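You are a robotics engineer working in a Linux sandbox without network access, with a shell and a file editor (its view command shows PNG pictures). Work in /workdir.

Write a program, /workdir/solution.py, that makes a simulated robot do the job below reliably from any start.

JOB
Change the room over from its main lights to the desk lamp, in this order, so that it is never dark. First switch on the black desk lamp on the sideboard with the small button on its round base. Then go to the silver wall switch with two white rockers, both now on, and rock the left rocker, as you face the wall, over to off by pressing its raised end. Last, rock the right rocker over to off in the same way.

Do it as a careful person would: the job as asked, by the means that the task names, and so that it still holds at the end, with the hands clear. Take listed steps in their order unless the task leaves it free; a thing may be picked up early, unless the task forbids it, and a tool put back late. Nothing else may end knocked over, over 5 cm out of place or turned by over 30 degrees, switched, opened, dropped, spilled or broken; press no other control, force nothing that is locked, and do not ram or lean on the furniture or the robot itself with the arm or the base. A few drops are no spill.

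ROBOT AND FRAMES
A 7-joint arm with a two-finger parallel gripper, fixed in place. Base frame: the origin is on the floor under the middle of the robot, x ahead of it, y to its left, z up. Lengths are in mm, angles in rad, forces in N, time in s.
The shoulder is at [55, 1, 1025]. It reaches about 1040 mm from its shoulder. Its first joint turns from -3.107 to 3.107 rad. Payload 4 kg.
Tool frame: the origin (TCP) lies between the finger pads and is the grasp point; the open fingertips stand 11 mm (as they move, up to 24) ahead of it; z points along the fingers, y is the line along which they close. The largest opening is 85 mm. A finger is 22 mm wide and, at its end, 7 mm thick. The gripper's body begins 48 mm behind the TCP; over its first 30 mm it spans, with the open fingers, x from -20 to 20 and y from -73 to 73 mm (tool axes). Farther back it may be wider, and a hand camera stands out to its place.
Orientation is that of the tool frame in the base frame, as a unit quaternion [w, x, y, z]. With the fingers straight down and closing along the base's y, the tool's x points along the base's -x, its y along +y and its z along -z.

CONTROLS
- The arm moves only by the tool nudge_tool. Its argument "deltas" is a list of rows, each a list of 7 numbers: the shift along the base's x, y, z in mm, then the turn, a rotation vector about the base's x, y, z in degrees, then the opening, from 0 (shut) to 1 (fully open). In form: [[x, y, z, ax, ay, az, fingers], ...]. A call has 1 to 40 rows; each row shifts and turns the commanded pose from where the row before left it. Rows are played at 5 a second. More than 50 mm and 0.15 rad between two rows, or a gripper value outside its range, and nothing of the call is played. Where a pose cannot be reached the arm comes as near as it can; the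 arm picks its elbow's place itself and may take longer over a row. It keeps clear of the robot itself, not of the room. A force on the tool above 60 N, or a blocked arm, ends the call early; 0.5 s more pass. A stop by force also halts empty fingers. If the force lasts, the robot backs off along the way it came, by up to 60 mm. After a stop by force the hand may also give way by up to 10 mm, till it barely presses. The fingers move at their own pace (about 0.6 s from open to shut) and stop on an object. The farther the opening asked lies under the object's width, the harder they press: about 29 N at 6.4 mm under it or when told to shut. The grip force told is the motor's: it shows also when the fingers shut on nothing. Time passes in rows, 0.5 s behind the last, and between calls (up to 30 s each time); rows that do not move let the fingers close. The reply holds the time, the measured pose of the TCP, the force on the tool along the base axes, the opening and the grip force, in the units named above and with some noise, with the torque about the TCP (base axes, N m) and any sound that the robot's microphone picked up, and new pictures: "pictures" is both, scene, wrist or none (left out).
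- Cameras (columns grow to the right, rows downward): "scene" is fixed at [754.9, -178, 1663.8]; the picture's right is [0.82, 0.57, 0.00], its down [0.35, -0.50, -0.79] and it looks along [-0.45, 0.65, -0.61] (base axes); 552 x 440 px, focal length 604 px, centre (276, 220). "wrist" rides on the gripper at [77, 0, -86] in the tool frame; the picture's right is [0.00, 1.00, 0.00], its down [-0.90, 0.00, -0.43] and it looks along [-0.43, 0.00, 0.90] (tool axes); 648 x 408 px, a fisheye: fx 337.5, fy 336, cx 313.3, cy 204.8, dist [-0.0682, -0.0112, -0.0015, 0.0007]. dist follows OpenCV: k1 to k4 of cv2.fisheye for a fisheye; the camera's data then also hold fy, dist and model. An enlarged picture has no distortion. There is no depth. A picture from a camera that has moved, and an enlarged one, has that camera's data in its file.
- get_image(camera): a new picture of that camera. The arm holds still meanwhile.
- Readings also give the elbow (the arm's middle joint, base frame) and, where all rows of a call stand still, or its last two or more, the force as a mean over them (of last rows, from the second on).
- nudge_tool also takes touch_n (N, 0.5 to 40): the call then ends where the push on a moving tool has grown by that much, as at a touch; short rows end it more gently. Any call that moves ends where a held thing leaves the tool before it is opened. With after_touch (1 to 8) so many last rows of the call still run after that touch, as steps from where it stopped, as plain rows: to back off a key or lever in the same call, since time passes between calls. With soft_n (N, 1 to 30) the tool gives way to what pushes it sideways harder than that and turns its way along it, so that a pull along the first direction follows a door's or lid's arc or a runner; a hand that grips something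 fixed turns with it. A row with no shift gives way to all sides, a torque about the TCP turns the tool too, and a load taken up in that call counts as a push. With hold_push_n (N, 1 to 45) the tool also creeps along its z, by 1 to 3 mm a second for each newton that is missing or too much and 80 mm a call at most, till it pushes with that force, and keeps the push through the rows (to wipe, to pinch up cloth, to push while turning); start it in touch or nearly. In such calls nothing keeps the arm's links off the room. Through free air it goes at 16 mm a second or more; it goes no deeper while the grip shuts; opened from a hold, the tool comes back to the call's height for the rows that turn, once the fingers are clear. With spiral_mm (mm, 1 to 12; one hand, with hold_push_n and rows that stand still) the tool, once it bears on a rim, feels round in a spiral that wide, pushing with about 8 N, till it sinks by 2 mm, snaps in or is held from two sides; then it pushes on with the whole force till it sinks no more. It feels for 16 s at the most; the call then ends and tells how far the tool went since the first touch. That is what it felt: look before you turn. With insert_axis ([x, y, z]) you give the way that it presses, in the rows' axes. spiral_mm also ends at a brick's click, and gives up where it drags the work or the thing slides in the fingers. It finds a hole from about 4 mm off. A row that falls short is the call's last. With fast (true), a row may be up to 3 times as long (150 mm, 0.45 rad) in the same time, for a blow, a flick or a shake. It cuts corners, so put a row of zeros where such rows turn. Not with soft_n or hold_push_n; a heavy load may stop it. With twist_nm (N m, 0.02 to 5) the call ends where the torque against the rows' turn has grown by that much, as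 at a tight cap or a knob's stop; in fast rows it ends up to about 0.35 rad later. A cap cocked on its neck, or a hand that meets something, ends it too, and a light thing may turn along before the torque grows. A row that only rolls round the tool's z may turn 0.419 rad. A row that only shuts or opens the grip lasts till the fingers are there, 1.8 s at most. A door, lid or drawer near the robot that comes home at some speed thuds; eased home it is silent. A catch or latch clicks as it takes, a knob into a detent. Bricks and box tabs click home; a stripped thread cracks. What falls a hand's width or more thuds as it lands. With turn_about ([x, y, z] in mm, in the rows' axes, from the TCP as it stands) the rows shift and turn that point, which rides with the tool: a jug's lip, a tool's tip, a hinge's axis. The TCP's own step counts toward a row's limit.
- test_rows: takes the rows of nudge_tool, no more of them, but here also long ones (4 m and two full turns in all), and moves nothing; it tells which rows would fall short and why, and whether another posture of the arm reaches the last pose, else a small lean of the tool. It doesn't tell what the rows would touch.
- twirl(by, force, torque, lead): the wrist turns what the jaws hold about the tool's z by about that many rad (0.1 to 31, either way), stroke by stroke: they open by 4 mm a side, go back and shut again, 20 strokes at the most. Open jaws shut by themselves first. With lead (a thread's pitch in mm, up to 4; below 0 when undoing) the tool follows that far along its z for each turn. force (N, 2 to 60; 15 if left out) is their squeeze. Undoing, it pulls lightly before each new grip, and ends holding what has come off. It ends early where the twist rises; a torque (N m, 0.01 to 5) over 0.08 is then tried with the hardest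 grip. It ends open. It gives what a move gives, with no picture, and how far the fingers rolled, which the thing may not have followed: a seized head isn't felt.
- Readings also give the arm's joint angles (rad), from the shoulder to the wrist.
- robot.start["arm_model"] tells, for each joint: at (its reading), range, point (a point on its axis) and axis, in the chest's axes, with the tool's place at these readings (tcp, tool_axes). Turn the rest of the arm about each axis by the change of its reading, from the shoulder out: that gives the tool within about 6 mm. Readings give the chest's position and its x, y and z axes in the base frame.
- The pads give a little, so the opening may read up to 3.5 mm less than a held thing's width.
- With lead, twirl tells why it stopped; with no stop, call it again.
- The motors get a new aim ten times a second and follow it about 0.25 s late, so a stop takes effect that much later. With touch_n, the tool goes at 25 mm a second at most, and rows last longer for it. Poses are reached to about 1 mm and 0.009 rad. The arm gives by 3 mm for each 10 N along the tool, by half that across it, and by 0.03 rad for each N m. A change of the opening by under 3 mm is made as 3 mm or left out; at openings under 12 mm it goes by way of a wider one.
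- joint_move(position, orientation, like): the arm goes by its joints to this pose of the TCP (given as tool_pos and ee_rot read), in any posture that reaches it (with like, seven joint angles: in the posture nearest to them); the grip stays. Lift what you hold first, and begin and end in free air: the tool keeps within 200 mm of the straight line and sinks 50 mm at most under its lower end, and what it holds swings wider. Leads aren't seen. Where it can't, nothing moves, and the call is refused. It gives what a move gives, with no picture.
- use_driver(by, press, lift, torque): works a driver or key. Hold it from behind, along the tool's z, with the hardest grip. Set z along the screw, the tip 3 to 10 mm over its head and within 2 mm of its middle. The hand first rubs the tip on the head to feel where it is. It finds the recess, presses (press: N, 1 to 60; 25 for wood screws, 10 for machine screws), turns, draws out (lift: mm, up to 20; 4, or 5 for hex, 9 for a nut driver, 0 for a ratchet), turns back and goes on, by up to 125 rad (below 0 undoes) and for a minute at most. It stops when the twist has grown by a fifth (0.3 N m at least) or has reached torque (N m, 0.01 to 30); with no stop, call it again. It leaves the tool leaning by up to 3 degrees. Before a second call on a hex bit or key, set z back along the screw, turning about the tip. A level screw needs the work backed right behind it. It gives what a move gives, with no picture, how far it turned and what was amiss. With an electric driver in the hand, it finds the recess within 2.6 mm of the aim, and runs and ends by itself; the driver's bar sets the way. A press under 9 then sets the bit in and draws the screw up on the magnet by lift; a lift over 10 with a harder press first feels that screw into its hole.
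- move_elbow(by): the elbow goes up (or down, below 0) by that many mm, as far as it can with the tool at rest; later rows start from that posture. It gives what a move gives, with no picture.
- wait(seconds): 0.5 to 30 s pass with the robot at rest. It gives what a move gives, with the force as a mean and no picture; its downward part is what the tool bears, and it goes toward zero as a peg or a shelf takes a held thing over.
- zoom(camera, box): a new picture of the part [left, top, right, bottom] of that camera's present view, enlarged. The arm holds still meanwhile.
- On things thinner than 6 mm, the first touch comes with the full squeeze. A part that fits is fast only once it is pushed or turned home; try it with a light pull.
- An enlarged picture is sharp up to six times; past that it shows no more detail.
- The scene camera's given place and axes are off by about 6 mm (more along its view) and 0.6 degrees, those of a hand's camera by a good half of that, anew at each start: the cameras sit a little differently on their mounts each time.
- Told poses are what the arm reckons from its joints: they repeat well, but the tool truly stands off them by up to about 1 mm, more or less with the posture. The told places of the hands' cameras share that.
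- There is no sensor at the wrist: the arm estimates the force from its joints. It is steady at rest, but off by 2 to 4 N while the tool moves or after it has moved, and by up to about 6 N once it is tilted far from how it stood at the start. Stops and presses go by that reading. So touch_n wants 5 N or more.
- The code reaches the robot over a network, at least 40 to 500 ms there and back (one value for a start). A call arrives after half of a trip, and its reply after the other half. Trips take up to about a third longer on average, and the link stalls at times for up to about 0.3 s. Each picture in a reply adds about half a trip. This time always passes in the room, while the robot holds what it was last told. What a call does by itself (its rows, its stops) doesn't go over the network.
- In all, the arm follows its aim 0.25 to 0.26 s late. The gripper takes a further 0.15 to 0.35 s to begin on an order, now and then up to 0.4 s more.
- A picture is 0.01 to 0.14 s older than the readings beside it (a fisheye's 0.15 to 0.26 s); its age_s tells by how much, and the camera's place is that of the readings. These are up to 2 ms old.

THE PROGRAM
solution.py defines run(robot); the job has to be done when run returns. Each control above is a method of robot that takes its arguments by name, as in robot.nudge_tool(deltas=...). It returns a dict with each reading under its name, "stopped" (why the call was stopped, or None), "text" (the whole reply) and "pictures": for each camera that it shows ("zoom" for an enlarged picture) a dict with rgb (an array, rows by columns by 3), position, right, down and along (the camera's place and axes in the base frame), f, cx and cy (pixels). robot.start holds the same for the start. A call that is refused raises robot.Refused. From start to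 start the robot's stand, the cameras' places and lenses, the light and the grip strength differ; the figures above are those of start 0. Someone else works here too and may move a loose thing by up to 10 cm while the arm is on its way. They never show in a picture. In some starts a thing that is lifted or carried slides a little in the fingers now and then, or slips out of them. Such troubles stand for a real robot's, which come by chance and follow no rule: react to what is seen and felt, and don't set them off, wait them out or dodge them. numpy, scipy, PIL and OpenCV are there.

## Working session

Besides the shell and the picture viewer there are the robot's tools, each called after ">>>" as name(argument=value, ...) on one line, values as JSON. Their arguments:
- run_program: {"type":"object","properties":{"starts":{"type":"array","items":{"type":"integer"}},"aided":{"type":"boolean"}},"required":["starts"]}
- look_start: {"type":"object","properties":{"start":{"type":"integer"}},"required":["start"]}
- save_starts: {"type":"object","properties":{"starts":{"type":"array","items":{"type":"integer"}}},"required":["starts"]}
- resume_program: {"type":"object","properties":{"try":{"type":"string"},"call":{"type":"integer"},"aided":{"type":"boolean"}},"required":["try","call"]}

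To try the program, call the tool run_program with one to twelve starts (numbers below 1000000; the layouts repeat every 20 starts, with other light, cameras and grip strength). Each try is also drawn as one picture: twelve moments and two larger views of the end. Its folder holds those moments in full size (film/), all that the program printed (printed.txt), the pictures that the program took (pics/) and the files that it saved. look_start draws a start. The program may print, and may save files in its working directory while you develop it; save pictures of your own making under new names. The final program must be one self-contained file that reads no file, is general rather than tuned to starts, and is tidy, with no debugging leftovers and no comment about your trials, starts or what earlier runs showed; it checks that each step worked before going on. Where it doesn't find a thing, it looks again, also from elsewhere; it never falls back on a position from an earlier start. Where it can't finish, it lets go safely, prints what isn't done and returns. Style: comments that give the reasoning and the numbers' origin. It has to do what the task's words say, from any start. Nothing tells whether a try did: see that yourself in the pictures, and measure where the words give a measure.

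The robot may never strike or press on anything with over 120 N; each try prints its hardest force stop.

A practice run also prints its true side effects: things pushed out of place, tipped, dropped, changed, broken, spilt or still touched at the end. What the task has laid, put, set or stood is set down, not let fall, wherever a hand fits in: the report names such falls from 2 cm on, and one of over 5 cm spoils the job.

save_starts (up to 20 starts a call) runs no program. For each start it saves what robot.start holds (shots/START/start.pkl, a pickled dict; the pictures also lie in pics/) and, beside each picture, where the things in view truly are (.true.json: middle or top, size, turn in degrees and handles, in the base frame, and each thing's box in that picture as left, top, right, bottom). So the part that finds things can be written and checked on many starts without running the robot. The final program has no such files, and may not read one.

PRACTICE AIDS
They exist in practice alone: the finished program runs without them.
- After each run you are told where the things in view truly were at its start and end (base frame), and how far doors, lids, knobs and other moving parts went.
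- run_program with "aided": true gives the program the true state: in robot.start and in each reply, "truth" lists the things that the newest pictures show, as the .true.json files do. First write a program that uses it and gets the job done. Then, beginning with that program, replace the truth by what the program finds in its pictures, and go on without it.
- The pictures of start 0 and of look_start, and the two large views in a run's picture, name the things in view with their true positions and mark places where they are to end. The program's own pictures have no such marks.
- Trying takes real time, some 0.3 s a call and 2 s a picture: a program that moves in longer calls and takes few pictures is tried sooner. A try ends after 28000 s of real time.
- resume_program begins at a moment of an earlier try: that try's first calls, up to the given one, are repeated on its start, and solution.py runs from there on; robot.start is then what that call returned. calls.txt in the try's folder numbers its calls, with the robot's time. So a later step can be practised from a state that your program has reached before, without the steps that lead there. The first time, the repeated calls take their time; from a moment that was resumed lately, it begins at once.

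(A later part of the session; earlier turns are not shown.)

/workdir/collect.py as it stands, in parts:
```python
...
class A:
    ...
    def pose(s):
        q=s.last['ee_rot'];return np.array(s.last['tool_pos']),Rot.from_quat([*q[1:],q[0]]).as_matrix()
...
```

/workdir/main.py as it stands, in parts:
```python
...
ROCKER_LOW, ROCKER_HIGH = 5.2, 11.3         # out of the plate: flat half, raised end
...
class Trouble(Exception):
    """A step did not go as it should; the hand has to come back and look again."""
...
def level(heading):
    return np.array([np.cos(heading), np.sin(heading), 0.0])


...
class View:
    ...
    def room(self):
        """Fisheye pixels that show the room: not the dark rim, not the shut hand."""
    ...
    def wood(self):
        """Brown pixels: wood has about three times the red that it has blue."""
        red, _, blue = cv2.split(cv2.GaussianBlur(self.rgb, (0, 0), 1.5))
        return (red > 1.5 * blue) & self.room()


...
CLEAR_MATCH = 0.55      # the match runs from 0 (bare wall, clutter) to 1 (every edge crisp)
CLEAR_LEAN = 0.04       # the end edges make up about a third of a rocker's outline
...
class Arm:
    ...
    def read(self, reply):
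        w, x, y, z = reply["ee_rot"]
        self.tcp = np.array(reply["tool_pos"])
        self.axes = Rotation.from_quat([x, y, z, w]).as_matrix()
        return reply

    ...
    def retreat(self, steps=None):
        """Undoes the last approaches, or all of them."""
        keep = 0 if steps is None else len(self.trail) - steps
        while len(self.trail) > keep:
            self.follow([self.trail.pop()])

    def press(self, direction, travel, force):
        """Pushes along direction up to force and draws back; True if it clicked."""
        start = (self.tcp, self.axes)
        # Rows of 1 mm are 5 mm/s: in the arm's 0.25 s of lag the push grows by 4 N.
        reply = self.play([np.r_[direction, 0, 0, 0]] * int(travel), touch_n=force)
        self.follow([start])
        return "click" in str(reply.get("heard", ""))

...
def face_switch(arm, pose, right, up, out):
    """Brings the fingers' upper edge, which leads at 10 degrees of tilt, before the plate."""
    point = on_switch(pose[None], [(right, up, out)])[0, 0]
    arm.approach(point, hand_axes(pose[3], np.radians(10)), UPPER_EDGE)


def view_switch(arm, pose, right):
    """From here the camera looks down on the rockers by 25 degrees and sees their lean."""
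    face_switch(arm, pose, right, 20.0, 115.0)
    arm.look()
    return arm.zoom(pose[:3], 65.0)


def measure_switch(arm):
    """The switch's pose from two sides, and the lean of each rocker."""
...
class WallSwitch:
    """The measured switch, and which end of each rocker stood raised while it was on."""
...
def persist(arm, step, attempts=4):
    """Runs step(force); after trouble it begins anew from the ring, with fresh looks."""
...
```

>>> run_program(starts=[6,10,13,19])

```text
start 6: the program crashed; ended at 49 s after 21 calls; force stops 0; side effects: none; picture: runs/006_start6/film.png
truly, at the start (base frame, mm): desk lamp switch middle [188.0, 631.0, 822.0], slid to -0.0 (shut 0.0, open 2.0); light switch rocker middle [686.0, 351.0, 1243.0], turned to 7.0 degrees (shut -7.0, open 7.0); second light switch rocker middle [705.0, 332.0, 1243.0], turned to 7.0 degrees (shut -7.0, open 7.0)
truly, at the end (base frame, mm): desk lamp switch middle [188.0, 631.0, 822.0], slid to -0.0 (shut 0.0, open 2.0); light switch rocker middle [686.0, 351.0, 1243.0], turned to 7.0 degrees (shut -7.0, open 7.0); second light switch rocker middle [705.0, 332.0, 1243.0], turned to 7.0 degrees (shut -7.0, open 7.0); desk lamp middle [106.0, 657.0, 1028.0], turned -75.0 degrees; desk lamp cord middle [174.0, 829.0, 817.0]; desk lamp plug middle [126.0, 918.0, 930.0], turned -45.0 degrees
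truly, parts that move: desk lamp switch slides from 0 (shut) to 2 (open) mm: -0 at the start, -0 to 1.5 on the way, -0 at the end; light switch rocker turns from -7 (shut) to 7 (open) degrees: 7 at the start, 7 to 7 on the way, 7 at the end; second light switch rocker turns from -7 (shut) to 7 (open) degrees: 7 at the start, 7 to 7 on the way, 7 at the end
X [187.6 630.1 830.7] 0.7; click True; gain 1.82; Done: switch on the desk lamp.
Traceback (most recent call last):
  File "solution.py", line 644, in run
    persist(arm, steps[0][1])
    ~~~~~~~^^^^^^^^^^^^^^^^^^
  File "solution.py", line 626, in persist
    return step(PRESS_N[min(attempt, len(PRESS_N) - 1)])
  File "solution.py", line 637, in <lambda>
    ("rock the left rocker to off", lambda force: switch.rock_off(arm, LEFT, force)),
                                                  ~~~~~~~~~~~~~~~^^^^^^^^^^^^^^^^^^
  File "solution.py", line 605, in rock_off
    raised = self.raised[side]
             ~~~~~~~~~~~^^^^^^
TypeError: 'NoneType' object is not subscriptable

start 10: the program crashed; ended at 48 s after 21 calls; force stops 0; side effects: none; picture: runs/006_start10/film.png
truly, at the start (base frame, mm): desk lamp switch middle [188.0, 631.0, 822.0], slid to -0.0 (shut 0.0, open 2.0); light switch rocker middle [686.0, 351.0, 1243.0], turned to 7.0 degrees (shut -7.0, open 7.0); second light switch rocker middle [705.0, 332.0, 1243.0], turned to 7.0 degrees (shut -7.0, open 7.0)
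truly, at the end (base frame, mm): desk lamp switch middle [188.0, 631.0, 822.0], slid to -0.0 (shut 0.0, open 2.0); light switch rocker middle [686.0, 351.0, 1243.0], turned to 7.0 degrees (shut -7.0, open 7.0); second light switch rocker middle [705.0, 332.0, 1243.0], turned to 7.0 degrees (shut -7.0, open 7.0); desk lamp middle [106.0, 657.0, 1028.0], turned -75.0 degrees; desk lamp cord middle [174.0, 829.0, 817.0]; desk lamp plug middle [126.0, 918.0, 930.0], turned -45.0 degrees
truly, parts that move: desk lamp switch slides from 0 (shut) to 2 (open) mm: -0 at the start, -0 to 1.5 on the way, -0 at the end; light switch rocker turns from -7 (shut) to 7 (open) degrees: 7 at the start, 7 to 7 on the way, 7 at the end; second light switch rocker turns from -7 (shut) to 7 (open) degrees: 7 at the start, 7 to 7 on the way, 7 at the end
X [187.8 630.1 828.2] 0.2; click True; gain 1.74; Done: switch on the desk lamp.
Traceback (most recent call last):
  File "solution.py", line 644, in run
    persist(arm, steps[0][1])
    ~~~~~~~^^^^^^^^^^^^^^^^^^
  File "solution.py", line 626, in persist
    return step(PRESS_N[min(attempt, len(PRESS_N) - 1)])
  File "solution.py", line 637, in <lambda>
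    ("rock the left rocker to off", lambda force: switch.rock_off(arm, LEFT, force)),
                                                  ~~~~~~~~~~~~~~~^^^^^^^^^^^^^^^^^^
  File "solution.py", line 605, in rock_off
    raised = self.raised[side]
             ~~~~~~~~~~~^^^^^^
TypeError: 'NoneType' object is not subscriptable

start 13: the program crashed; ended at 45 s after 21 calls; force stops 0; side effects: none; picture: runs/006_start13/film.png
truly, at the start (base frame, mm): desk lamp switch middle [188.0, 631.0, 822.0], slid to -0.0 (shut 0.0, open 2.0); light switch rocker middle [686.0, 351.0, 1243.0], turned to 7.0 degrees (shut -7.0, open 7.0); second light switch rocker middle [705.0, 332.0, 1243.0], turned to 7.0 degrees (shut -7.0, open 7.0)
truly, at the end (base frame, mm): desk lamp switch middle [188.0, 631.0, 822.0], slid to -0.0 (shut 0.0, open 2.0); light switch rocker middle [686.0, 351.0, 1243.0], turned to 7.0 degrees (shut -7.0, open 7.0); second light switch rocker middle [705.0, 332.0, 1243.0], turned to 7.0 degrees (shut -7.0, open 7.0); desk lamp middle [106.0, 657.0, 1028.0], turned -75.0 degrees; desk lamp cord middle [174.0, 829.0, 817.0]; desk lamp plug middle [126.0, 918.0, 930.0], turned -45.0 degrees
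truly, parts that move: desk lamp switch slides from 0 (shut) to 2 (open) mm: -0 at the start, -0 to 1.5 on the way, -0 at the end; light switch rocker turns from -7 (shut) to 7 (open) degrees: 7 at the start, 7 to 7 on the way, 7 at the end; second light switch rocker turns from -7 (shut) to 7 (open) degrees: 7 at the start, 7 to 7 on the way, 7 at the end
X [186.9 631.2 816.9] 0.4; click True; gain 1.76; Done: switch on the desk lamp.
Traceback (most recent call last):
  File "solution.py", line 644, in run
    persist(arm, steps[0][1])
    ~~~~~~~^^^^^^^^^^^^^^^^^^
  File "solution.py", line 626, in persist
    return step(PRESS_N[min(attempt, len(PRESS_N) - 1)])
  File "solution.py", line 637, in <lambda>
    ("rock the left rocker to off", lambda force: switch.rock_off(arm, LEFT, force)),
                                                  ~~~~~~~~~~~~~~~^^^^^^^^^^^^^^^^^^
  File "solution.py", line 605, in rock_off
    raised = self.raised[side]
             ~~~~~~~~~~~^^^^^^
TypeError: 'NoneType' object is not subscriptable

start 19: the program crashed; ended at 57 s after 21 calls; force stops 0; side effects: none; picture: runs/006_start19/film.png
truly, at the start (base frame, mm): desk lamp switch middle [152.0, 666.0, 822.0], slid to -0.0 (shut 0.0, open 2.0); light switch rocker middle [651.0, 387.0, 1243.0], turned to 7.0 degrees (shut -7.0, open 7.0); second light switch rocker middle [670.0, 368.0, 1243.0], turned to 7.0 degrees (shut -7.0, open 7.0)
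truly, at the end (base frame, mm): desk lamp switch middle [152.0, 666.0, 822.0], slid to -0.0 (shut 0.0, open 2.0); light switch rocker middle [651.0, 387.0, 1243.0], turned to 7.0 degrees (shut -7.0, open 7.0); second light switch rocker middle [670.0, 368.0, 1243.0], turned to 7.0 degrees (shut -7.0, open 7.0); desk lamp middle [71.0, 692.0, 1028.0], turned -75.0 degrees; desk lamp cord middle [139.0, 865.0, 817.0]; desk lamp plug middle [91.0, 953.0, 930.0], turned -45.0 degrees
truly, parts that move: desk lamp switch slides from 0 (shut) to 2 (open) mm: -0 at the start, -0 to 1.7 on the way, -0 at the end; light switch rocker turns from -7 (shut) to 7 (open) degrees: 7 at the start, 7 to 7 on the way, 7 at the end; second light switch rocker turns from -7 (shut) to 7 (open) degrees: 7 at the start, 7 to 7 on the way, 7 at the end
X [150.9 668.  826.5] 0.7; click True; gain 1.70; Done: switch on the desk lamp.
Traceback (most recent call last):
  File "solution.py", line 644, in run
    persist(arm, steps[0][1])
    ~~~~~~~^^^^^^^^^^^^^^^^^^
  File "solution.py", line 626, in persist
    return step(PRESS_N[min(attempt, len(PRESS_N) - 1)])
  File "solution.py", line 637, in <lambda>
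    ("rock the left rocker to off", lambda force: switch.rock_off(arm, LEFT, force)),
                                                  ~~~~~~~~~~~~~~~^^^^^^^^^^^^^^^^^^
  File "solution.py", line 605, in rock_off
    raised = self.raised[side]
             ~~~~~~~~~~~^^^^^^
TypeError: 'NoneType' object is not subscriptable
```

```bash
cd /workdir && wc -l main.py && cat main.py | head -420
```

```text
648 main.py
"""Switch on the desk lamp, then rock the wall switch's left and right rocker to off.

The hand stays shut and works as one finger, with its camera on top. It searches
from a ring close round the shoulder, measures each control from nearby, presses
it by feel, and checks the result in a new picture. Units: mm, rad, N; base frame.
"""
import cv2
import numpy as np
from scipy import ndimage, optimize
from scipy.spatial.transform import Rotation

X, Y, UP = np.eye(3)

# The end of the shut fingers in the tool frame: 24 mm ahead of the TCP, 22 mm wide.
UPPER_EDGE = np.array([11.0, 0.0, 24.0])    # on the camera's side
LOWER_EDGE = np.array([-11.0, 0.0, 24.0])

# Sizes measured on the lamp.
BASE_RADIUS = 84.5
BUTTON_RADIUS = 8.0
BUTTON_OFFSET = 54.0    # from the base's axis
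BUTTON_RISE = 10.0      # of the button's top over the base's outline

# Sizes measured on the wall switch, from the middle of the plate's face.
PLATE_HALF = 41.8
ROCKER_INNER, ROCKER_OUTER = 1.0, 26.0      # sideways
ROCKER_HALF = 27.4                          # up and down
ROCKER_LOW, ROCKER_HIGH = 5.2, 11.3         # out of the plate: flat half, raised end
LEFT, RIGHT = -1, 1

# Search stances (height over the shoulder, tilt of the fingers under the level).
# The camera looks 25 degrees lower than the fingers point. On a ring of 360 mm the
# hand is no farther out than the robot holds it at rest, but for its own length.
RING = 360.0
WALL_STANCES = [(280.0, np.radians(10)), (350.0, np.radians(0))]
TABLE_STANCES = [(175.0, np.radians(40)), (260.0, np.radians(30))]
# The robot's mast stands 200 mm from the shoulder at 125 degrees. Between these headings
# neither the wrist in front nor the elbow behind comes near it. The fisheye sees 50
# degrees to either side; a sweep goes from the middle of the range outward.
HEADINGS = np.radians([-20, 90])
SWEEP = np.radians([35, 70, 0, 90, -20])

# The force estimate wanders by up to 4 N in motion, and by 6 N once the tool tilts.
PRESS_N = (8.0, 11.0, 14.0)     # for the first, second and later presses
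GUARD_N = 12.0                  # ends an approach that meets something


class Trouble(Exception):
    """A step did not go as it should; the hand has to come back and look again."""


# ---------------------------------------------------------------- geometry

def level(heading):
    return np.array([np.cos(heading), np.sin(heading), 0.0])


def azimuth(vector):
    return np.arctan2(vector[1], vector[0])


def wrapped(angle):
    return (angle + np.pi) % (2 * np.pi) - np.pi


def hand_axes(heading, tilt):
    """Tool axes (columns) for fingers along heading, tilted down, camera on top."""
    z = np.cos(tilt) * level(heading) - np.sin(tilt) * UP
    y = level(heading - np.pi / 2)
    return np.column_stack([np.cross(y, z), y, z])


def grid(middle, across, down, half, step):
    """A square of points on a plane, laid out like the pixels of a picture."""
    ticks = np.arange(-half, half + step / 2, step)
    return middle + ticks[None, :, None] * across + ticks[:, None, None] * down


def crossing(sights):
    """Where lines of sight (eye, point seen) meet, and the worst miss of any."""
    eyes = [eye for eye, _ in sights]
    rays = [(seen - eye) / np.linalg.norm(seen - eye) for eye, seen in sights]
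    across = [np.eye(3) - np.outer(ray, ray) for ray in rays]
    point = np.linalg.solve(sum(across), sum(a @ eye for a, eye in zip(across, eyes)))
    return point, max(np.linalg.norm(a @ (point - eye)) for a, eye in zip(across, eyes))


class View:
    """A picture of the hand camera, fisheye or enlarged, with its camera model."""

    def __init__(self, picture, correction):
        self.rgb = picture["rgb"].astype(np.float32)
        self.grey = self.rgb.mean(axis=2)
        self.eye = np.array(picture["position"]) + correction
        self.axes = np.array([picture[name] for name in ("right", "down", "along")])
        self.focal = np.array([picture["f"], picture.get("fy", picture["f"])])
        self.centre = np.array([picture["cx"], picture["cy"]])
        self.dist = picture.get("dist")

    def pixels(self, points):
        local = (points - self.eye) @ self.axes.T
        if self.dist is None:
            return self.centre + self.focal * local[..., :2] / np.maximum(local[..., 2:], 1.0)
        off_axis = np.linalg.norm(local[..., :2], axis=-1, keepdims=True) + 1e-9
        # 1.3 rad is outside the picture; beyond it the lens polynomial folds back.
        angle = np.minimum(np.arctan2(off_axis, local[..., 2:]), 1.3)
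        bent = angle * np.polyval([*self.dist[::-1], 1.0], angle ** 2)
        return self.centre + self.focal * local[..., :2] * bent / off_axis

    def sample(self, image, points):
        """Values of image (laid out like this picture) at a 2-D array of points."""
        uv = self.pixels(points).astype(np.float32)
        return cv2.remap(image.astype(np.float32), uv[..., 0], uv[..., 1],
                         cv2.INTER_LINEAR, borderMode=cv2.BORDER_REPLICATE)

    def room(self):
        """Fisheye pixels that show the room: not the dark rim, not the shut hand."""
        rows, cols = np.indices(self.grey.shape)
        x, y = (cols - self.centre[0]) / self.focal[0], (rows - self.centre[1]) / self.focal[1]
        fingers = (y > 0.03) & (abs(x) < 0.17)
        linkage = y > 0.15 + 0.35 * abs(x)
        mask = (np.hypot(x, y) < 0.92) & ~fingers & ~linkage
        mask[[0, -1]] = mask[:, [0, -1]] = False
        return mask

    def wood(self):
        """Brown pixels: wood has about three times the red that it has blue."""
        red, _, blue = cv2.split(cv2.GaussianBlur(self.rgb, (0, 0), 1.5))
        return (red > 1.5 * blue) & self.room()


def log_of(image, blur):
    """Smoothed logarithm, so that edges count by contrast whatever the exposure."""
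    return np.log(cv2.GaussianBlur(image, (0, 0), blur) + 5.0)


# ---------------------------------------------------------------- seeing the fingers

def fingertip_miss(view, edge):
    """The shift of the camera that puts the fingers' end where it is seen, or None.

    Against a bright ground, the black seam of the two rubber pads (about 2 mm
    wide) is the topmost dark thing; its end is the middle of the upper edge.
    """
    step = 0.1
    plane = grid(edge, view.axes[0], view.axes[1], 14.0, step)
    image = view.sample(view.grey, plane)
    dark = image < 0.43 * np.median(image[:20])     # seam 0.25, pads 0.6 of a wall
    rows = np.flatnonzero(dark.sum(axis=1) >= 5)
    if len(rows) == 0 or not 20 < rows[0] < len(image) - 20:
        return None
    for row in (rows[0] + 15, rows[0] + 5):
        seam = np.flatnonzero(dark[row])
        if len(seam) == 0 or not 0.7 < np.ptp(seam) * step < 3.5:
            return None
    return edge - plane[rows[0], round(seam.mean())]


# ---------------------------------------------------------------- seeing the lamp

def fit_disc(dark, col, row, radius):
    """Circle (col, row, radius) round a spot of a mask, and the share of rim on it."""
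    turns = np.linspace(0, 2 * np.pi, 72, endpoint=False)
    spokes = np.column_stack([np.cos(turns), np.sin(turns)])
    path = [col, row] + spokes[:, None] * radius * np.linspace(0.8, 1.4, 40)[:, None]
    inside = ndimage.map_coordinates(dark.astype(float), [path[..., 1], path[..., 0]], order=1)
    rim = path[np.arange(len(turns)), np.argmax(inside < 0.5, axis=1)]
    fit = optimize.least_squares(lambda c: np.linalg.norm(rim - c[:2], axis=1) - c[2],
                                 [col, row, radius], loss="cauchy", f_scale=0.03 * radius)
    return fit.x, np.mean(abs(fit.fun) < 0.05 * fit.x[2])


def find_base(view):
    """The middle of the lamp's base in a fisheye picture, or None.

    Seen as from straight above, the base is a full black circle on wood, which
    the shade and the furniture are not. The circle's size gives the distance.
    """
    step = 4.0
    plane = grid(view.eye - 500.0 * UP, X, Y, 1200.0, step)     # any level plane will do
    seen = view.sample(view.room(), plane) > 0.5
    wood = view.sample(view.wood(), plane) > 0.5
    red = view.sample(view.rgb[..., 0], plane)
    usual = np.median(view.rgb[..., 0][view.room()])
    rows, cols = np.indices(red.shape)
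    best, base = 0.75, None     # the lamp's arm hides up to a fifth of the rim
    for share in (0.25, 0.35, 0.5, 0.65):
        dark = ndimage.binary_closing(seen & (red < share * usual), iterations=2)
        dark = ndimage.binary_fill_holes(dark)
        depth = ndimage.distance_transform_edt(dark)
        for row, col in np.argwhere((depth == ndimage.maximum_filter(depth, 21)) & (depth > 10)):
            (col, row, radius), roundness = fit_disc(dark, col, row, depth[row, col])
            around = abs(np.hypot(cols - col, rows - row) - 1.12 * radius) < 1
            if roundness > best and around.any() and wood[around].mean() > 0.4:
                middle = plane[0, 0] + step * (col * X + row * Y)
                best = roundness
                base = view.eye + (middle - view.eye) * BASE_RADIUS / (radius * step)
    return base


def find_button(view, middle, nearest, farthest):
    """The button, nearest to farthest mm from middle and at its height, or None.

    Black on black, it shows only as a faint ring, partly light and partly dark.
    So each edge counts by its direction alone. The ring's size tells it from the
    pale mark beside it; plain ground in and round it, from the lamp's rim and arm.
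    """
    step = 0.4
    plane = grid(middle, X, Y, farthest + 2 * BUTTON_RADIUS, step)
    flat = view.sample(cv2.GaussianBlur(view.grey, (0, 0), 0.7), plane)
    down, across = np.gradient(log_of(flat, 1.0))
    size = np.hypot(down, across)
    edge = size ** 2 / (size ** 2 + (2.5 * np.median(size)) ** 2 + 1e-12)     # grain gives 0
    twice = 2 * np.arctan2(down, across)    # doubled: dark-to-light equals light-to-dark
    x, y = np.meshgrid(*[np.arange(-38, 39) * step] * 2)
    scores = []
    for radius in BUTTON_RADIUS * np.array([0.92, 1.0, 1.08]):
        ring = np.exp(-0.5 * ((np.hypot(x, y) - radius) / 0.6) ** 2)
        scores.append(sum(cv2.filter2D(edge * part(twice), -1,
                                       ring / ring.sum() * part(2 * np.arctan2(y, x)))
                          for part in (np.cos, np.sin)))
    score = np.max(scores, axis=0)
    for low, high, weight in ((0.0, 0.65, 0.3), (1.4, 1.9, 0.6)):     # in button radii
        plain = (np.hypot(x, y) >= low * BUTTON_RADIUS) & (np.hypot(x, y) < high * BUTTON_RADIUS)
        score -= weight * cv2.filter2D(edge, -1, plain / plain.sum())
    reach = np.linalg.norm(plane - middle, axis=2)
    score[(reach < nearest) | (reach > farthest)] = 0
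    best = np.unravel_index(score.argmax(), score.shape)
    rival = score[np.linalg.norm(plane - plane[best], axis=2) > BUTTON_RADIUS].max()
    return plane[best] if score[best] > max(0.12, 1.5 * rival) else None


def light_gain(before, after):
    """By what factor the wood has brightened between two pictures from one place."""
    wood = before.wood() & after.wood()
    if wood.mean() < 0.02:
        raise Trouble("too little of the sideboard is in view to judge the lamp")
    return np.median((after.grey[wood] + 1) / (before.grey[wood] + 1))


# ---------------------------------------------------------------- seeing the wall switch
# Its pose is (x, y, z of the plate's middle, heading into the wall); points of its
# model are (right, up, out of the plate). The silver plate mirrors the room, so
# colours tell little and the model is matched by its edges.

def line(*corners):
    """Points about 4 mm apart along a chain of straight lines."""
    corners = np.array(corners, float)
    return np.vstack([np.linspace(a, b, int(np.linalg.norm(b - a) / 4) + 3)[1:-1]
                      for a, b in zip(corners, corners[1:])])


def rocker_outline(side, raised):
    """Outline of a rocker whose upper (raised = 1) or lower (-1) end stands out."""
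    profile = [(raised * ROCKER_HALF, ROCKER_HIGH), (0, ROCKER_LOW),
               (-raised * ROCKER_HALF, ROCKER_LOW)]
    corners = ([(side * ROCKER_INNER, *p) for p in profile]
               + [(side * ROCKER_OUTER, *p) for p in profile[::-1]])
    return line(*corners, corners[0])


PLATE_OUTLINE = PLATE_HALF * np.array([(-1, -1, 0), (-1, 1, 0), (1, 1, 0), (1, -1, 0), (-1, -1, 0)])
PLATE_EDGES = line(*PLATE_OUTLINE)
ROCKER_EDGES = [[rocker_outline(side, raised) for raised in (1, -1)] for side in (LEFT, RIGHT)]
ROCKER_FACES = np.vstack([line((right, -18, ROCKER_LOW), (right, 18, ROCKER_LOW))
                          for right in (-19, -8, 8, 19)])
CLEAR_MATCH = 0.55      # the match runs from 0 (bare wall, clutter) to 1 (every edge crisp)
CLEAR_LEAN = 0.04       # the end edges make up about a third of a rocker's outline


def on_switch(poses, model):
    """Model points in the base frame: one row for each pose."""
    sin, cos = np.sin(poses[:, 3:]), np.cos(poses[:, 3:])
    right, up, out = np.transpose(model)
    offsets = np.broadcast_arrays(right * sin - out * cos, -right * cos - out * sin, up)
    return poses[:, None, :3] + np.stack(offsets, axis=-1)


def edge_maps(views, blur):
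    """Each view with its edges, 0 to 1, spread by blur pixels to widen a fit's reach."""
    maps = []
    for view in views:
        slope = np.hypot(*np.gradient(log_of(view.rgb, 1.5), axis=(0, 1))).mean(axis=2)
        maps.append((view, cv2.GaussianBlur(np.tanh(slope / 0.02), (0, 0), blur)))
    return maps


def switch_match(maps, poses):
    """Each pose's match, and each rocker's lean (above 0: its upper end is raised)."""
    def strength(model):
        points = on_switch(poses, model)
        return np.mean([view.sample(edges, points).mean(axis=1) for view, edges in maps], axis=0)

    rockers = np.array([[strength(model) for model in states] for states in ROCKER_EDGES])
    outlines = (strength(PLATE_EDGES) + rockers.max(axis=1).sum(axis=0)) / 3
    return outlines - strength(ROCKER_FACES), rockers[:, 0] - rockers[:, 1]


def refine_switch(views, pose):
    """The best pose near the given one, its match, and the lean of each side."""
    scale = np.array([1, 1, 1, 0.025])      # this turn moves the plate's rim by 1 mm
    for blur in (6, 2):
        maps = edge_maps(views, blur)
        simplex = pose / scale + np.vstack([np.zeros(4), np.eye(4) * blur / 3])
        fit = optimize.minimize(lambda p: -switch_match(maps, (p * scale)[None])[0][0],
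                                simplex[0], method="Nelder-Mead",
                                options=dict(initial_simplex=simplex, xatol=0.05))
        pose = fit.x * scale
    match, lean = switch_match(maps, pose[None])
    return pose, match[0], dict(zip((LEFT, RIGHT), lean[:, 0]))


def fit_switch(view, guess):
    """The switch's pose in an enlarged picture of the place guess, or None."""
    ray = guess - view.eye
    maps = edge_maps([view], 6)
    far, right, up = (g.reshape(-1, 1) for g in np.meshgrid(
        np.arange(0.82, 1.2, 0.03), np.arange(-14, 15, 2.0), np.arange(-14, 15, 2.0)))
    places = view.eye + far * ray + right * level(azimuth(ray) - np.pi / 2) + up * UP
    tried = []
    for heading in azimuth(ray) + np.radians(np.arange(-56, 57, 8)):
        poses = np.column_stack([places, np.full(len(places), heading)])
        match, _ = switch_match(maps, poses)
        tried.append((match.max(), poses[match.argmax()]))
    tried.sort(key=lambda t: -t[0])
    pose, match, _ = max((refine_switch([view], t[1]) for t in tried[:3]), key=lambda f: f[1])
    return pose if match > CLEAR_MATCH else None


def switch_candidates(view):
    """Places of squarish patches of detail on a plain ground, the loneliest first."""
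    step = 0.004    # rad: a panorama in which upright things stay upright
    turn, rise = np.meshgrid(azimuth(view.axes[2]) - np.arange(-1.2, 1.2, step),
                             -np.arange(-0.6, 1.4, step))
    rays = np.stack([np.cos(turn), np.sin(turn), rise], axis=-1)
    detail = np.hypot(*np.gradient(log_of(view.grey, 1.0))) * view.room()
    blobs = ndimage.binary_closing(view.sample(detail, view.eye + rays) > 0.025, np.ones((9, 9)))
    blobs = ndimage.binary_fill_holes(blobs)
    labels, _ = ndimage.label(ndimage.binary_opening(blobs, np.ones((13, 13))))
    found = []
    for label, (rows, cols) in enumerate(ndimage.find_objects(labels), 1):
        height, width = rows.stop - rows.start, cols.stop - cols.start
        # The plate's rim and shadow add about 20 mm to the patch.
        distance = (2 * PLATE_HALF + 20) / (height * step)
        filled = np.mean(labels[rows, cols] == label)
        if 150 < distance < 900 and 0.45 < width / height < 1.4 and filled > 0.6:
            near = np.s_[max(rows.start - 12, 0):rows.stop + 12,
                         max(cols.start - 12, 0):cols.stop + 12]
            clutter = np.mean(blobs[near] & (labels[near] != label))
            ray = rays[rows.start + height // 2, cols.start + width // 2]
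            found.append((clutter, view.eye + distance * ray))
    return [place for _, place in sorted(found, key=lambda f: f[0])]


# ---------------------------------------------------------------- the arm

class Arm:
    """Moves the shut hand, takes its pictures, and remembers its way back to the ring."""

    def __init__(self, robot):
        self.robot = robot
        start = robot.start
        self.read(start)
        self.shoulder = (np.array(start["chest position"])
                         + np.array(start["arm_model"]["point"][1]) @ np.array(start["chest axes"]))
        self.camera_shift = np.zeros(3)     # tool frame
        self.stance = None                  # heading, height and tilt on the ring
        self.trail = []                     # poses that lead from the ring to here

    def read(self, reply):
        w, x, y, z = reply["ee_rot"]
        self.tcp = np.array(reply["tool_pos"])
        self.axes = Rotation.from_quat([x, y, z, w]).as_matrix()
        return reply

    def play(self, rows, **options):
        """Plays rows of (shift, turn in degrees) with the fingers shut."""
        deltas = [[float(value) for value in row] + [0.0] for row in rows]
        return self.read(self.robot.nudge_tool(deltas=deltas, **options))

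    def follow(self, poses, **options):
        """Goes through poses (TCP, axes) in straight lines; True unless it was stopped."""
        rows, tcp, axes = [], self.tcp, self.axes
        for next_tcp, next_axes in poses:
            shift = next_tcp - tcp
            turn = Rotation.from_matrix(next_axes @ axes.T).as_rotvec()
            # Two thirds of what a row may hold (50 mm, 0.15 rad).
            count = int(max(np.linalg.norm(shift) / 33, np.linalg.norm(turn) / 0.1)) + 1
            rows += [np.r_[shift, np.degrees(turn)] / count] * count
            tcp, axes = next_tcp, next_axes
        return not any(self.play(rows[first:first + 40], **options)["stopped"]
                       for first in range(0, len(rows), 40))

    def ring_pose(self, heading, height, tilt):
        return self.shoulder + RING * level(heading) + height * UP, hand_axes(heading, tilt)

    def unfold(self):
        """Shuts the hand and brings it onto the ring, elbow up and wrist untwisted."""
        self.play([np.zeros(6)])
        for heading in (np.clip(azimuth(self.tcp - self.shoulder), *HEADINGS), SWEEP[0]):
            for stance in WALL_STANCES + TABLE_STANCES:
                tcp, axes = self.ring_pose(heading, *stance)
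                x, y, z, w = Rotation.from_matrix(axes).as_quat().tolist()
                # Joints 3, 5 and 7 at 0 keep the arm in one upright plane, mid-range.
                like = [float(heading), -0.65, 0.0, 2.25, 0.0, 0.15, 0.0]
                try:
                    reply = self.read(self.robot.joint_move(
                        position=tcp.tolist(), orientation=[w, x, y, z], like=like))
                except self.robot.Refused:
                    continue
                if not reply["stopped"]:
                    self.stance = np.array([heading, *stance])
                    return
        raise Trouble("the arm could not take up its search posture")

    def swing(self, heading, stance):
        """Comes back to the ring and goes round it, not across, to another stance."""
        self.retreat()
        goal = np.array([np.clip(heading, *HEADINGS), *stance])
        count = int(abs(goal[0] - self.stance[0]) / 0.25) + 1
```

```bash
cd /workdir && sed -n '420,900p' main.py; cat mkdebug.py
```

```text
        count = int(abs(goal[0] - self.stance[0]) / 0.25) + 1
        if not self.follow([self.ring_pose(*s) for s in np.linspace(self.stance, goal, count + 1)[1:]]):
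            raise Trouble("the arm was stopped while it looked round")
        self.stance = goal

    def sweep(self, stances):
        """Stops at one search stance after the other."""
        for stance in stances:
            for heading in SWEEP:
                self.swing(heading, stance)
                yield stance

    def approach(self, point, axes, edge):
        """Brings an edge of the fingers' end to point, gently, ready to stop at a touch."""
        self.trail.append((self.tcp, self.axes))
        goal = point - axes @ edge
        for _ in range(2):
            if not self.follow([(goal, axes)], touch_n=GUARD_N):
                raise Trouble("the hand met something on its way")
            miss = np.linalg.norm(self.tcp - goal)
            if miss < 1.5:
                return
        if miss > 3.0:
            raise Trouble("the hand cannot reach its place")

    def retreat(self, steps=None):
        """Undoes the last approaches, or all of them."""
        keep = 0 if steps is None else len(self.trail) - steps
        while len(self.trail) > keep:
            self.follow([self.trail.pop()])

    def press(self, direction, travel, force):
        """Pushes along direction up to force and draws back; True if it clicked."""
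        start = (self.tcp, self.axes)
        # Rows of 1 mm are 5 mm/s: in the arm's 0.25 s of lag the push grows by 4 N.
        reply = self.play([np.r_[direction, 0, 0, 0]] * int(travel), touch_n=force)
        self.follow([start])
        return "click" in str(reply.get("heard", ""))

    def look(self):
        picture = self.robot.get_image(camera="wrist")["pictures"]["wrist"]
        self.wide = View(picture, self.axes @ self.camera_shift)
        return self.wide

    def zoom(self, point, radius):
        """Enlarges the ball round point; look() must have been called from this place."""
        rim = grid(point, self.wide.axes[0], self.wide.axes[1], radius, radius)
        pixels = self.wide.pixels(rim).reshape(-1, 2)
        size = self.wide.grey.shape[::-1]
        low, high = np.clip(pixels.min(axis=0), 0, size), np.clip(pixels.max(axis=0), 0, size)
        if min(high - low) < 20:
            raise Trouble("the place to look at is out of the picture")
        box = [int(value) for value in (*low, *high)]
        picture = self.robot.zoom(camera="wrist", box=box)["pictures"]["zoom"]
        return View(picture, self.axes @ self.camera_shift)


# ---------------------------------------------------------------- the job

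def true_up_camera(arm):
    """The camera sits some mm off its told place, too much for a button of 16 mm."""
    for _ in arm.sweep(WALL_STANCES):
        arm.look()
        edge = arm.tcp + arm.axes @ UPPER_EDGE
        miss = fingertip_miss(arm.zoom(edge, 18.0), edge)
        if miss is not None:
            arm.camera_shift = arm.axes.T @ miss
            return
    raise Trouble("the camera could not make out the fingertips")


def sight_lamp(arm):
    """The base's middle and the button, from the present place; None if unseen."""
    base = find_base(arm.look())
    if base is None:
        return None
    button = find_button(arm.zoom(base, BASE_RADIUS + 15), base + BUTTON_RISE * UP,
                         BUTTON_OFFSET - 14, BUTTON_OFFSET + 14)
    return None if button is None else (base, button)


def search_lamp(arm):
    """Looks round for the lamp and ends facing it; its base and button to about 15 mm."""
    for stance in arm.sweep(TABLE_STANCES):
        base = find_base(arm.look())
        if base is not None:
            arm.swing(azimuth(base - arm.shoulder), stance)
            lamp = sight_lamp(arm)
            if lamp is not None:
                return lamp
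    raise Trouble("the lamp and its button were not found")


def switch_lamp_on(arm, force):
    base, button = search_lamp(arm)
    # The lamp's arm and shade hang over the button, to the left as one looks across it
    # to the post. So the hand comes in at a slant, 15 to 75 degrees from the right of
    # that line. At 50 degrees of tilt the camera is right over the fingers' lower edge.
    to_post = azimuth(base - button)
    heading = to_post + np.clip(wrapped(azimuth(button - arm.shoulder) - to_post),
                                np.radians(15), np.radians(75))
    axes = hand_axes(heading, np.radians(50))
    forward, right = level(heading), axes[:, 1]

    # Two sights about 20 degrees apart give the button's place. They also show
    # whether anybody has moved the lamp since the search.
    arm.approach(button - 150 * forward + 60 * right + 130 * UP, axes, LOWER_EDGE)
    lamp = sight_lamp(arm)
    if lamp is None or np.linalg.norm(lamp[1] - button) > 35:
        raise Trouble("the lamp is not where it was seen")
    button = lamp[1]
    sights = [(arm.wide.eye, button)]

    # From 50 mm short of it, the button is just in view past the fingers.
    arm.approach(button - 50 * forward + 40 * UP, axes, LOWER_EDGE)
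    unlit = arm.look()
    seen = find_button(arm.zoom(button, 40.0), button, 0.0, 18.0)
    if seen is None:
        raise Trouble("the button is not where it was seen")
    top, miss = crossing(sights + [(unlit.eye, seen)])
    if miss > 1.5 or np.linalg.norm(top - button) > 20:
        raise Trouble("the two sights of the button disagree")

    # The height is good to about 6 mm; the button's stroke and the arm's give take 5 more.
    arm.approach(top + 14 * UP, axes, LOWER_EDGE)
    arm.press(-UP, 28, force)
    arm.retreat(1)
    # The lamp nearly doubles the light on the sideboard; the hand's shadow does not change.
    if light_gain(unlit, arm.look()) < 1.25:
        raise Trouble("the lamp did not light up")


def search_switch(arm):
    """Looks round for the wall switch and ends facing it; its pose to about 25 mm."""
    for stance in arm.sweep(WALL_STANCES):
        for place in switch_candidates(arm.look())[:3]:
            pose = fit_switch(arm.zoom(place, 80.0), place)
            if pose is not None:
                arm.swing(azimuth(pose[:3] - arm.shoulder), stance)
                return pose
    raise Trouble("the wall switch was not found")


def face_switch(arm, pose, right, up, out):
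    """Brings the fingers' upper edge, which leads at 10 degrees of tilt, before the plate."""
    point = on_switch(pose[None], [(right, up, out)])[0, 0]
    arm.approach(point, hand_axes(pose[3], np.radians(10)), UPPER_EDGE)


def view_switch(arm, pose, right):
    """From here the camera looks down on the rockers by 25 degrees and sees their lean."""
    face_switch(arm, pose, right, 20.0, 115.0)
    arm.look()
    return arm.zoom(pose[:3], 65.0)


def measure_switch(arm):
    """The switch's pose from two sides, and the lean of each rocker."""
    pose = search_switch(arm)
    views, sights = [], []
    for right in (-60.0, 60.0):
        views.append(view_switch(arm, pose, right))
        seen = fit_switch(views[-1], pose[:3])
        if seen is None:
            raise Trouble("the wall switch is not where it was seen")
        sights.append((views[-1].eye, seen[:3]))
    middle, _ = crossing(sights)
    pose, match, lean = max((refine_switch(views, np.r_[middle, seen[3] + turn])
                             for turn in np.radians([-5, 0, 5])), key=lambda fit: fit[1])
    if match < CLEAR_MATCH or min(map(abs, lean.values())) < CLEAR_LEAN:
        raise Trouble("the rockers could not be made out")
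    return pose, lean


class WallSwitch:
    """The measured switch, and which end of each rocker stood raised while it was on."""

    def __init__(self):
        self.pose = None
        self.raised = None

    def rock_off(self, arm, side, force):
        if not arm.trail:
            self.pose, lean = measure_switch(arm)
            self.raised = self.raised or {s: np.sign(value) for s, value in lean.items()}
        raised = self.raised[side]
        # The fingers' end is 14 mm wide. 16 mm from the middle it lies wholly on this
        # rocker and 10 mm from the other; 18 mm from the pivot it is 9 mm from the end.
        face_switch(arm, self.pose, side * 16.0, raised * 18.0, ROCKER_HIGH + 14)
        clicked = arm.press(level(self.pose[3]), 32, force)
        arm.retreat(1)
        _, match, lean = refine_switch([view_switch(arm, self.pose, 0.0)], self.pose)
        if match > CLEAR_MATCH:
            off = lean[side] * raised < -CLEAR_LEAN
        else:
            # With the main lights out the rocker may be too dim to read: a lit wall
            # is mid-grey or brighter, and the dark itself bears out the click.
            off = clicked and np.median(arm.wide.grey[arm.wide.room()]) < 60
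        if not off:
            raise Trouble("the rocker was not seen to go over")


def persist(arm, step, attempts=4):
    """Runs step(force); after trouble it begins anew from the ring, with fresh looks."""
    for attempt in range(attempts):
        try:
            return step(PRESS_N[min(attempt, len(PRESS_N) - 1)])
        except Trouble as trouble:
            if attempt == attempts - 1:
                raise
            print(f"Looking again: {trouble}.")
            arm.retreat()


def run(robot):
    arm, switch = Arm(robot), WallSwitch()
    steps = [("switch on the desk lamp", lambda force: switch_lamp_on(arm, force)),
             ("rock the left rocker to off", lambda force: switch.rock_off(arm, LEFT, force)),
             ("rock the right rocker to off", lambda force: switch.rock_off(arm, RIGHT, force))]
    try:
        arm.unfold()
        true_up_camera(arm)
        # A step that fails ends the job, so the main lights stay on if the lamp is off.
        while steps:
            persist(arm, steps[0][1])
            print(f"Done: {steps.pop(0)[0]}.")
    except (Trouble, robot.Refused) as trouble:
        print(f"Stopped: {trouble}. Not done: {'; '.join(name for name, _ in steps)}.")
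    arm.retreat()
# main.py + tracing -> solution.py (development only)
import sys
s=open('main.py').read()
s+='''

np.set_printoptions(precision=1,suppress=True)
def _trace(name,fmt):
    f=globals()[name]
    def g(*a,**k):
        r=f(*a,**k);t=fmt(r)
        if t is not None: print(t,end='; ')
        return r
    globals()[name]=g
_trace('crossing',lambda r:'X %s %.1f'%r)
_trace('light_gain',lambda r:'gain %.2f'%r)
_trace('measure_switch',lambda r:'SW %s %.1f'%(r[0][:3],np.degrees(r[0][3])))
_p=Arm.press
def _press(self,*a):
    r=_p(self,*a);print('click',r,end='; ');return r
Arm.press=_press
'''+(open(sys.argv[1]).read() if len(sys.argv)>1 else '')
open('solution.py','w').write(s)
```

```bash
cd /workdir && python3 - <<'EOF'
s=open('main.py').read()
def rep(a,b):
    global s
    assert s.count(a)==1,(s.count(a),a)
    s=s.replace(a,b)
rep('''    wood = before.wood() & after.wood()
    if wood.mean() < 0.02:
        raise Trouble("too little of the sideboard is in view to judge the lamp")
    return np.median''','''    wood = before.wood()
    return np.median''')
rep('''        raise Trouble("the two sights of the button disagree")
''','''        raise Trouble("the two sights of the button disagree")
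    # A second press would put the lamp out again, so never press without a way to check.
    if unlit.wood().mean() < 0.02:
        raise Trouble("too little of the sideboard is in view to judge the lamp")
''')
rep('''        raise Trouble("the lamp did not light up")
''','''        raise Trouble("the lamp did not light up")
    arm.retreat()
''')
rep('PRESS_N = (8.0, 11.0, 14.0)     #','PRESS_N = (9.0, 12.0, 15.0)     #')
a=s.index('class WallSwitch:'); b=s.index('def persist(')
s=s[:a]+'''class WallSwitch:
    """The measured switch, and how it and the wall looked with the main lights on."""

    def __init__(self):
        self.pose = None
        self.lean = None
        self.raised = None      # for each side: 1 if the upper end stood out, else -1
        self.lit = None         # brightness of the wall

    def measure(self, arm):
        self.pose, self.lean = measure_switch(arm)
        if self.raised is None:
            self.raised = {side: np.sign(lean) for side, lean in self.lean.items()}
            self.lit = arm.wide.brightness()

    def is_off(self, side):
        return self.lean[side] * self.raised[side] < -CLEAR_LEAN

    def rock_off(self, arm, side, force):
        if not arm.trail:       # back on the ring: the first time, and after trouble
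            self.measure(arm)
        if self.is_off(side):
            return
        # The fingers' end is 14 mm wide. 16 mm from the middle it lies wholly on this
        # rocker and 10 mm from the other; 18 mm from the pivot it is 9 mm from the end.
        face_switch(arm, self.pose, side * 16.0, self.raised[side] * 18.0, ROCKER_HIGH + 14)
        clicked = arm.press(level(self.pose[3]), 32, force)
        arm.retreat(1)
        view = view_switch(arm, self.pose, 0.0)
        # With the main lights out the rocker is too dim to read, but then the dark
        # itself bears out the click.
        if clicked and arm.wide.brightness() < 0.5 * self.lit:
            return
        _, match, lean = refine_switch([view], self.pose)
        if match > CLEAR_MATCH:
            self.lean[side] = lean[side]
        if not self.is_off(side):
            raise Trouble("the rocker was not seen to go over")


'''+s[b:]
rep('''        return (red > 1.5 * blue) & self.room()
''','''        return (red > 1.5 * blue) & self.room()

    def brightness(self):
        return np.median(self.grey[self.room()])
''')
open('main.py','w').write(s)
EOF
cat > extra1.py <<'EOF'
_r=refine_switch
_last=[None]
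def refine_switch(v,p):
    r=_r(v,p);_last[0]=r;return r
_ro=WallSwitch.rock_off
def _rock(self,arm,side,force):
    try: _ro(self,arm,side,force)
    finally:
        if self.lean: print('side',side,'lit %.0f now %.0f'%(self.lit,arm.wide.brightness()),'match %.2f'%_last[0][1],{k:round(float(v),3) for k,v in _last[0][2].items()},end='; ')
WallSwitch.rock_off=_rock
EOF
python3 mkdebug.py extra1.py && python3 -c "import solution"
```

```text
(no output)
```

>>> run_program(starts=[4,5,7,14])

```text
start 4: the program ran to its end; ended at 116 s after 51 calls; force stops 0; side effects: none; picture: runs/007_start4/film.png
truly, at the start (base frame, mm): desk lamp switch middle [117.0, 631.0, 822.0], slid to -0.0 (shut 0.0, open 2.0); light switch rocker middle [615.0, 351.0, 1243.0], turned to 7.0 degrees (shut -7.0, open 7.0); second light switch rocker middle [634.0, 332.0, 1243.0], turned to 7.0 degrees (shut -7.0, open 7.0)
truly, at the end (base frame, mm): desk lamp switch middle [117.0, 631.0, 822.0], slid to -0.0 (shut 0.0, open 2.0); light switch rocker middle [615.0, 351.0, 1243.0], turned to -7.0 degrees (shut -7.0, open 7.0); second light switch rocker middle [634.0, 332.0, 1243.0], turned to -7.0 degrees (shut -7.0, open 7.0)
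truly, parts that move: desk lamp switch slides from 0 (shut) to 2 (open) mm: -0 at the start, -0 to 1.6 on the way, -0 at the end; light switch rocker turns from -7 (shut) to 7 (open) degrees: 7 at the start, -7 to 7 on the way, -7 at the end; second light switch rocker turns from -7 (shut) to 7 (open) degrees: 7 at the start, -7 to 7 on the way, -7 at the end
X [116.6 632.1 826.9] 0.2; click True; gain 1.71; Done: switch on the desk lamp.
X [ 631.4  349.6 1244.2] 0.2; SW [ 631.4  349.8 1244.1] 45.4; click True; side -1 lit 177 now 131 match 0.77 {-1: -0.25, 1: 0.202}; Done: rock the left rocker to off.
click True; side 1 lit 177 now 20 match 0.77 {-1: -0.25, 1: 0.202}; Done: rock the right rocker to off.

start 5: the program ran to its end; ended at 129 s after 52 calls; force stops 0; side effects: none; picture: runs/007_start5/film.png
truly, at the start (base frame, mm): desk lamp switch middle [188.0, 701.0, 822.0], slid to -0.0 (shut 0.0, open 2.0); light switch rocker middle [686.0, 422.0, 1243.0], turned to 7.0 degrees (shut -7.0, open 7.0)
truly, at the end (base frame, mm): desk lamp switch middle [188.0, 701.0, 822.0], slid to -0.0 (shut 0.0, open 2.0); light switch rocker middle [686.0, 422.0, 1243.0], turned to -7.0 degrees (shut -7.0, open 7.0); second light switch rocker middle [705.0, 403.0, 1243.0], turned to -7.0 degrees (shut -7.0, open 7.0)
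truly, parts that move: desk lamp switch slides from 0 (shut) to 2 (open) mm: -0 at the start, -0 to 1.6 on the way, -0 at the end; light switch rocker turns from -7 (shut) to 7 (open) degrees: 7 at the start, -7 to 7 on the way, -7 at the end; second light switch rocker turns from -7 (shut) to 7 (open) degrees: 7 at the start, -7 to 7 on the way, -7 at the end
X [190.  702.8 825.5] 0.0; click True; gain 1.73; Done: switch on the desk lamp.
X [ 702.4  417.5 1243.5] 0.2; SW [ 702.4  417.5 1243.3] 45.2; click True; side -1 lit 178 now 149 match 0.82 {-1: -0.281, 1: 0.213}; Done: rock the left rocker to off.
click True; side 1 lit 178 now 23 match 0.82 {-1: -0.281, 1: 0.213}; Done: rock the right rocker to off.

start 7: the program ran to its end; ended at 127 s after 52 calls; force stops 0; side effects: none; picture: runs/007_start7/film.png
truly, at the start (base frame, mm): desk lamp switch middle [152.0, 666.0, 822.0], slid to -0.0 (shut 0.0, open 2.0); light switch rocker middle [651.0, 387.0, 1243.0], turned to 7.0 degrees (shut -7.0, open 7.0); second light switch rocker middle [670.0, 368.0, 1243.0], turned to 7.0 degrees (shut -7.0, open 7.0)
truly, at the end (base frame, mm): desk lamp switch middle [152.0, 666.0, 822.0], slid to -0.0 (shut 0.0, open 2.0); light switch rocker middle [651.0, 387.0, 1243.0], turned to -7.0 degrees (shut -7.0, open 7.0); second light switch rocker middle [670.0, 368.0, 1243.0], turned to -7.0 degrees (shut -7.0, open 7.0)
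truly, parts that move: desk lamp switch slides from 0 (shut) to 2 (open) mm: -0 at the start, -0 to 1.6 on the way, -0 at the end; light switch rocker turns from -7 (shut) to 7 (open) degrees: 7 at the start, -7 to 7 on the way, -7 at the end; second light switch rocker turns from -7 (shut) to 7 (open) degrees: 7 at the start, -7 to 7 on the way, -7 at the end
X [153.3 665.1 829.4] 0.0; click True; gain 1.69; Done: switch on the desk lamp.
X [ 664.2  380.5 1246.4] 0.0; SW [ 664.2  380.6 1246.3] 45.1; click True; side -1 lit 193 now 148 match 0.80 {-1: -0.271, 1: 0.206}; Done: rock the left rocker to off.
click True; side 1 lit 193 now 22 match 0.80 {-1: -0.271, 1: 0.206}; Done: rock the right rocker to off.

start 14: the program ran to its end; ended at 110 s after 51 calls; force stops 0; side effects: none; picture: runs/007_start14/film.png
truly, at the start (base frame, mm): desk lamp switch middle [152.0, 666.0, 822.0], slid to -0.0 (shut 0.0, open 2.0); light switch rocker middle [651.0, 387.0, 1243.0], turned to 7.0 degrees (shut -7.0, open 7.0); second light switch rocker middle [670.0, 368.0, 1243.0], turned to 7.0 degrees (shut -7.0, open 7.0)
truly, at the end (base frame, mm): desk lamp switch middle [152.0, 666.0, 822.0], slid to -0.0 (shut 0.0, open 2.0); light switch rocker middle [651.0, 387.0, 1243.0], turned to -7.0 degrees (shut -7.0, open 7.0); second light switch rocker middle [670.0, 368.0, 1243.0], turned to -7.0 degrees (shut -7.0, open 7.0)
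truly, parts that move: desk lamp switch slides from 0 (shut) to 2 (open) mm: -0 at the start, -0 to 1.5 on the way, -0 at the end; light switch rocker turns from -7 (shut) to 7 (open) degrees: 7 at the start, -7 to 7 on the way, -7 at the end; second light switch rocker turns from -7 (shut) to 7 (open) degrees: 7 at the start, -7 to 7 on the way, -7 at the end
X [153.3 668.5 822. ] 0.2; click True; gain 1.86; Done: switch on the desk lamp.
X [ 667.9  383.2 1242.6] 0.1; SW [ 667.9  383.3 1242.6] 44.9; click True; side -1 lit 168 now 132 match 0.72 {-1: -0.264, 1: 0.193}; Done: rock the left rocker to off.
click True; side 1 lit 168 now 23 match 0.72 {-1: -0.264, 1: 0.193}; Done: rock the right rocker to off.
```

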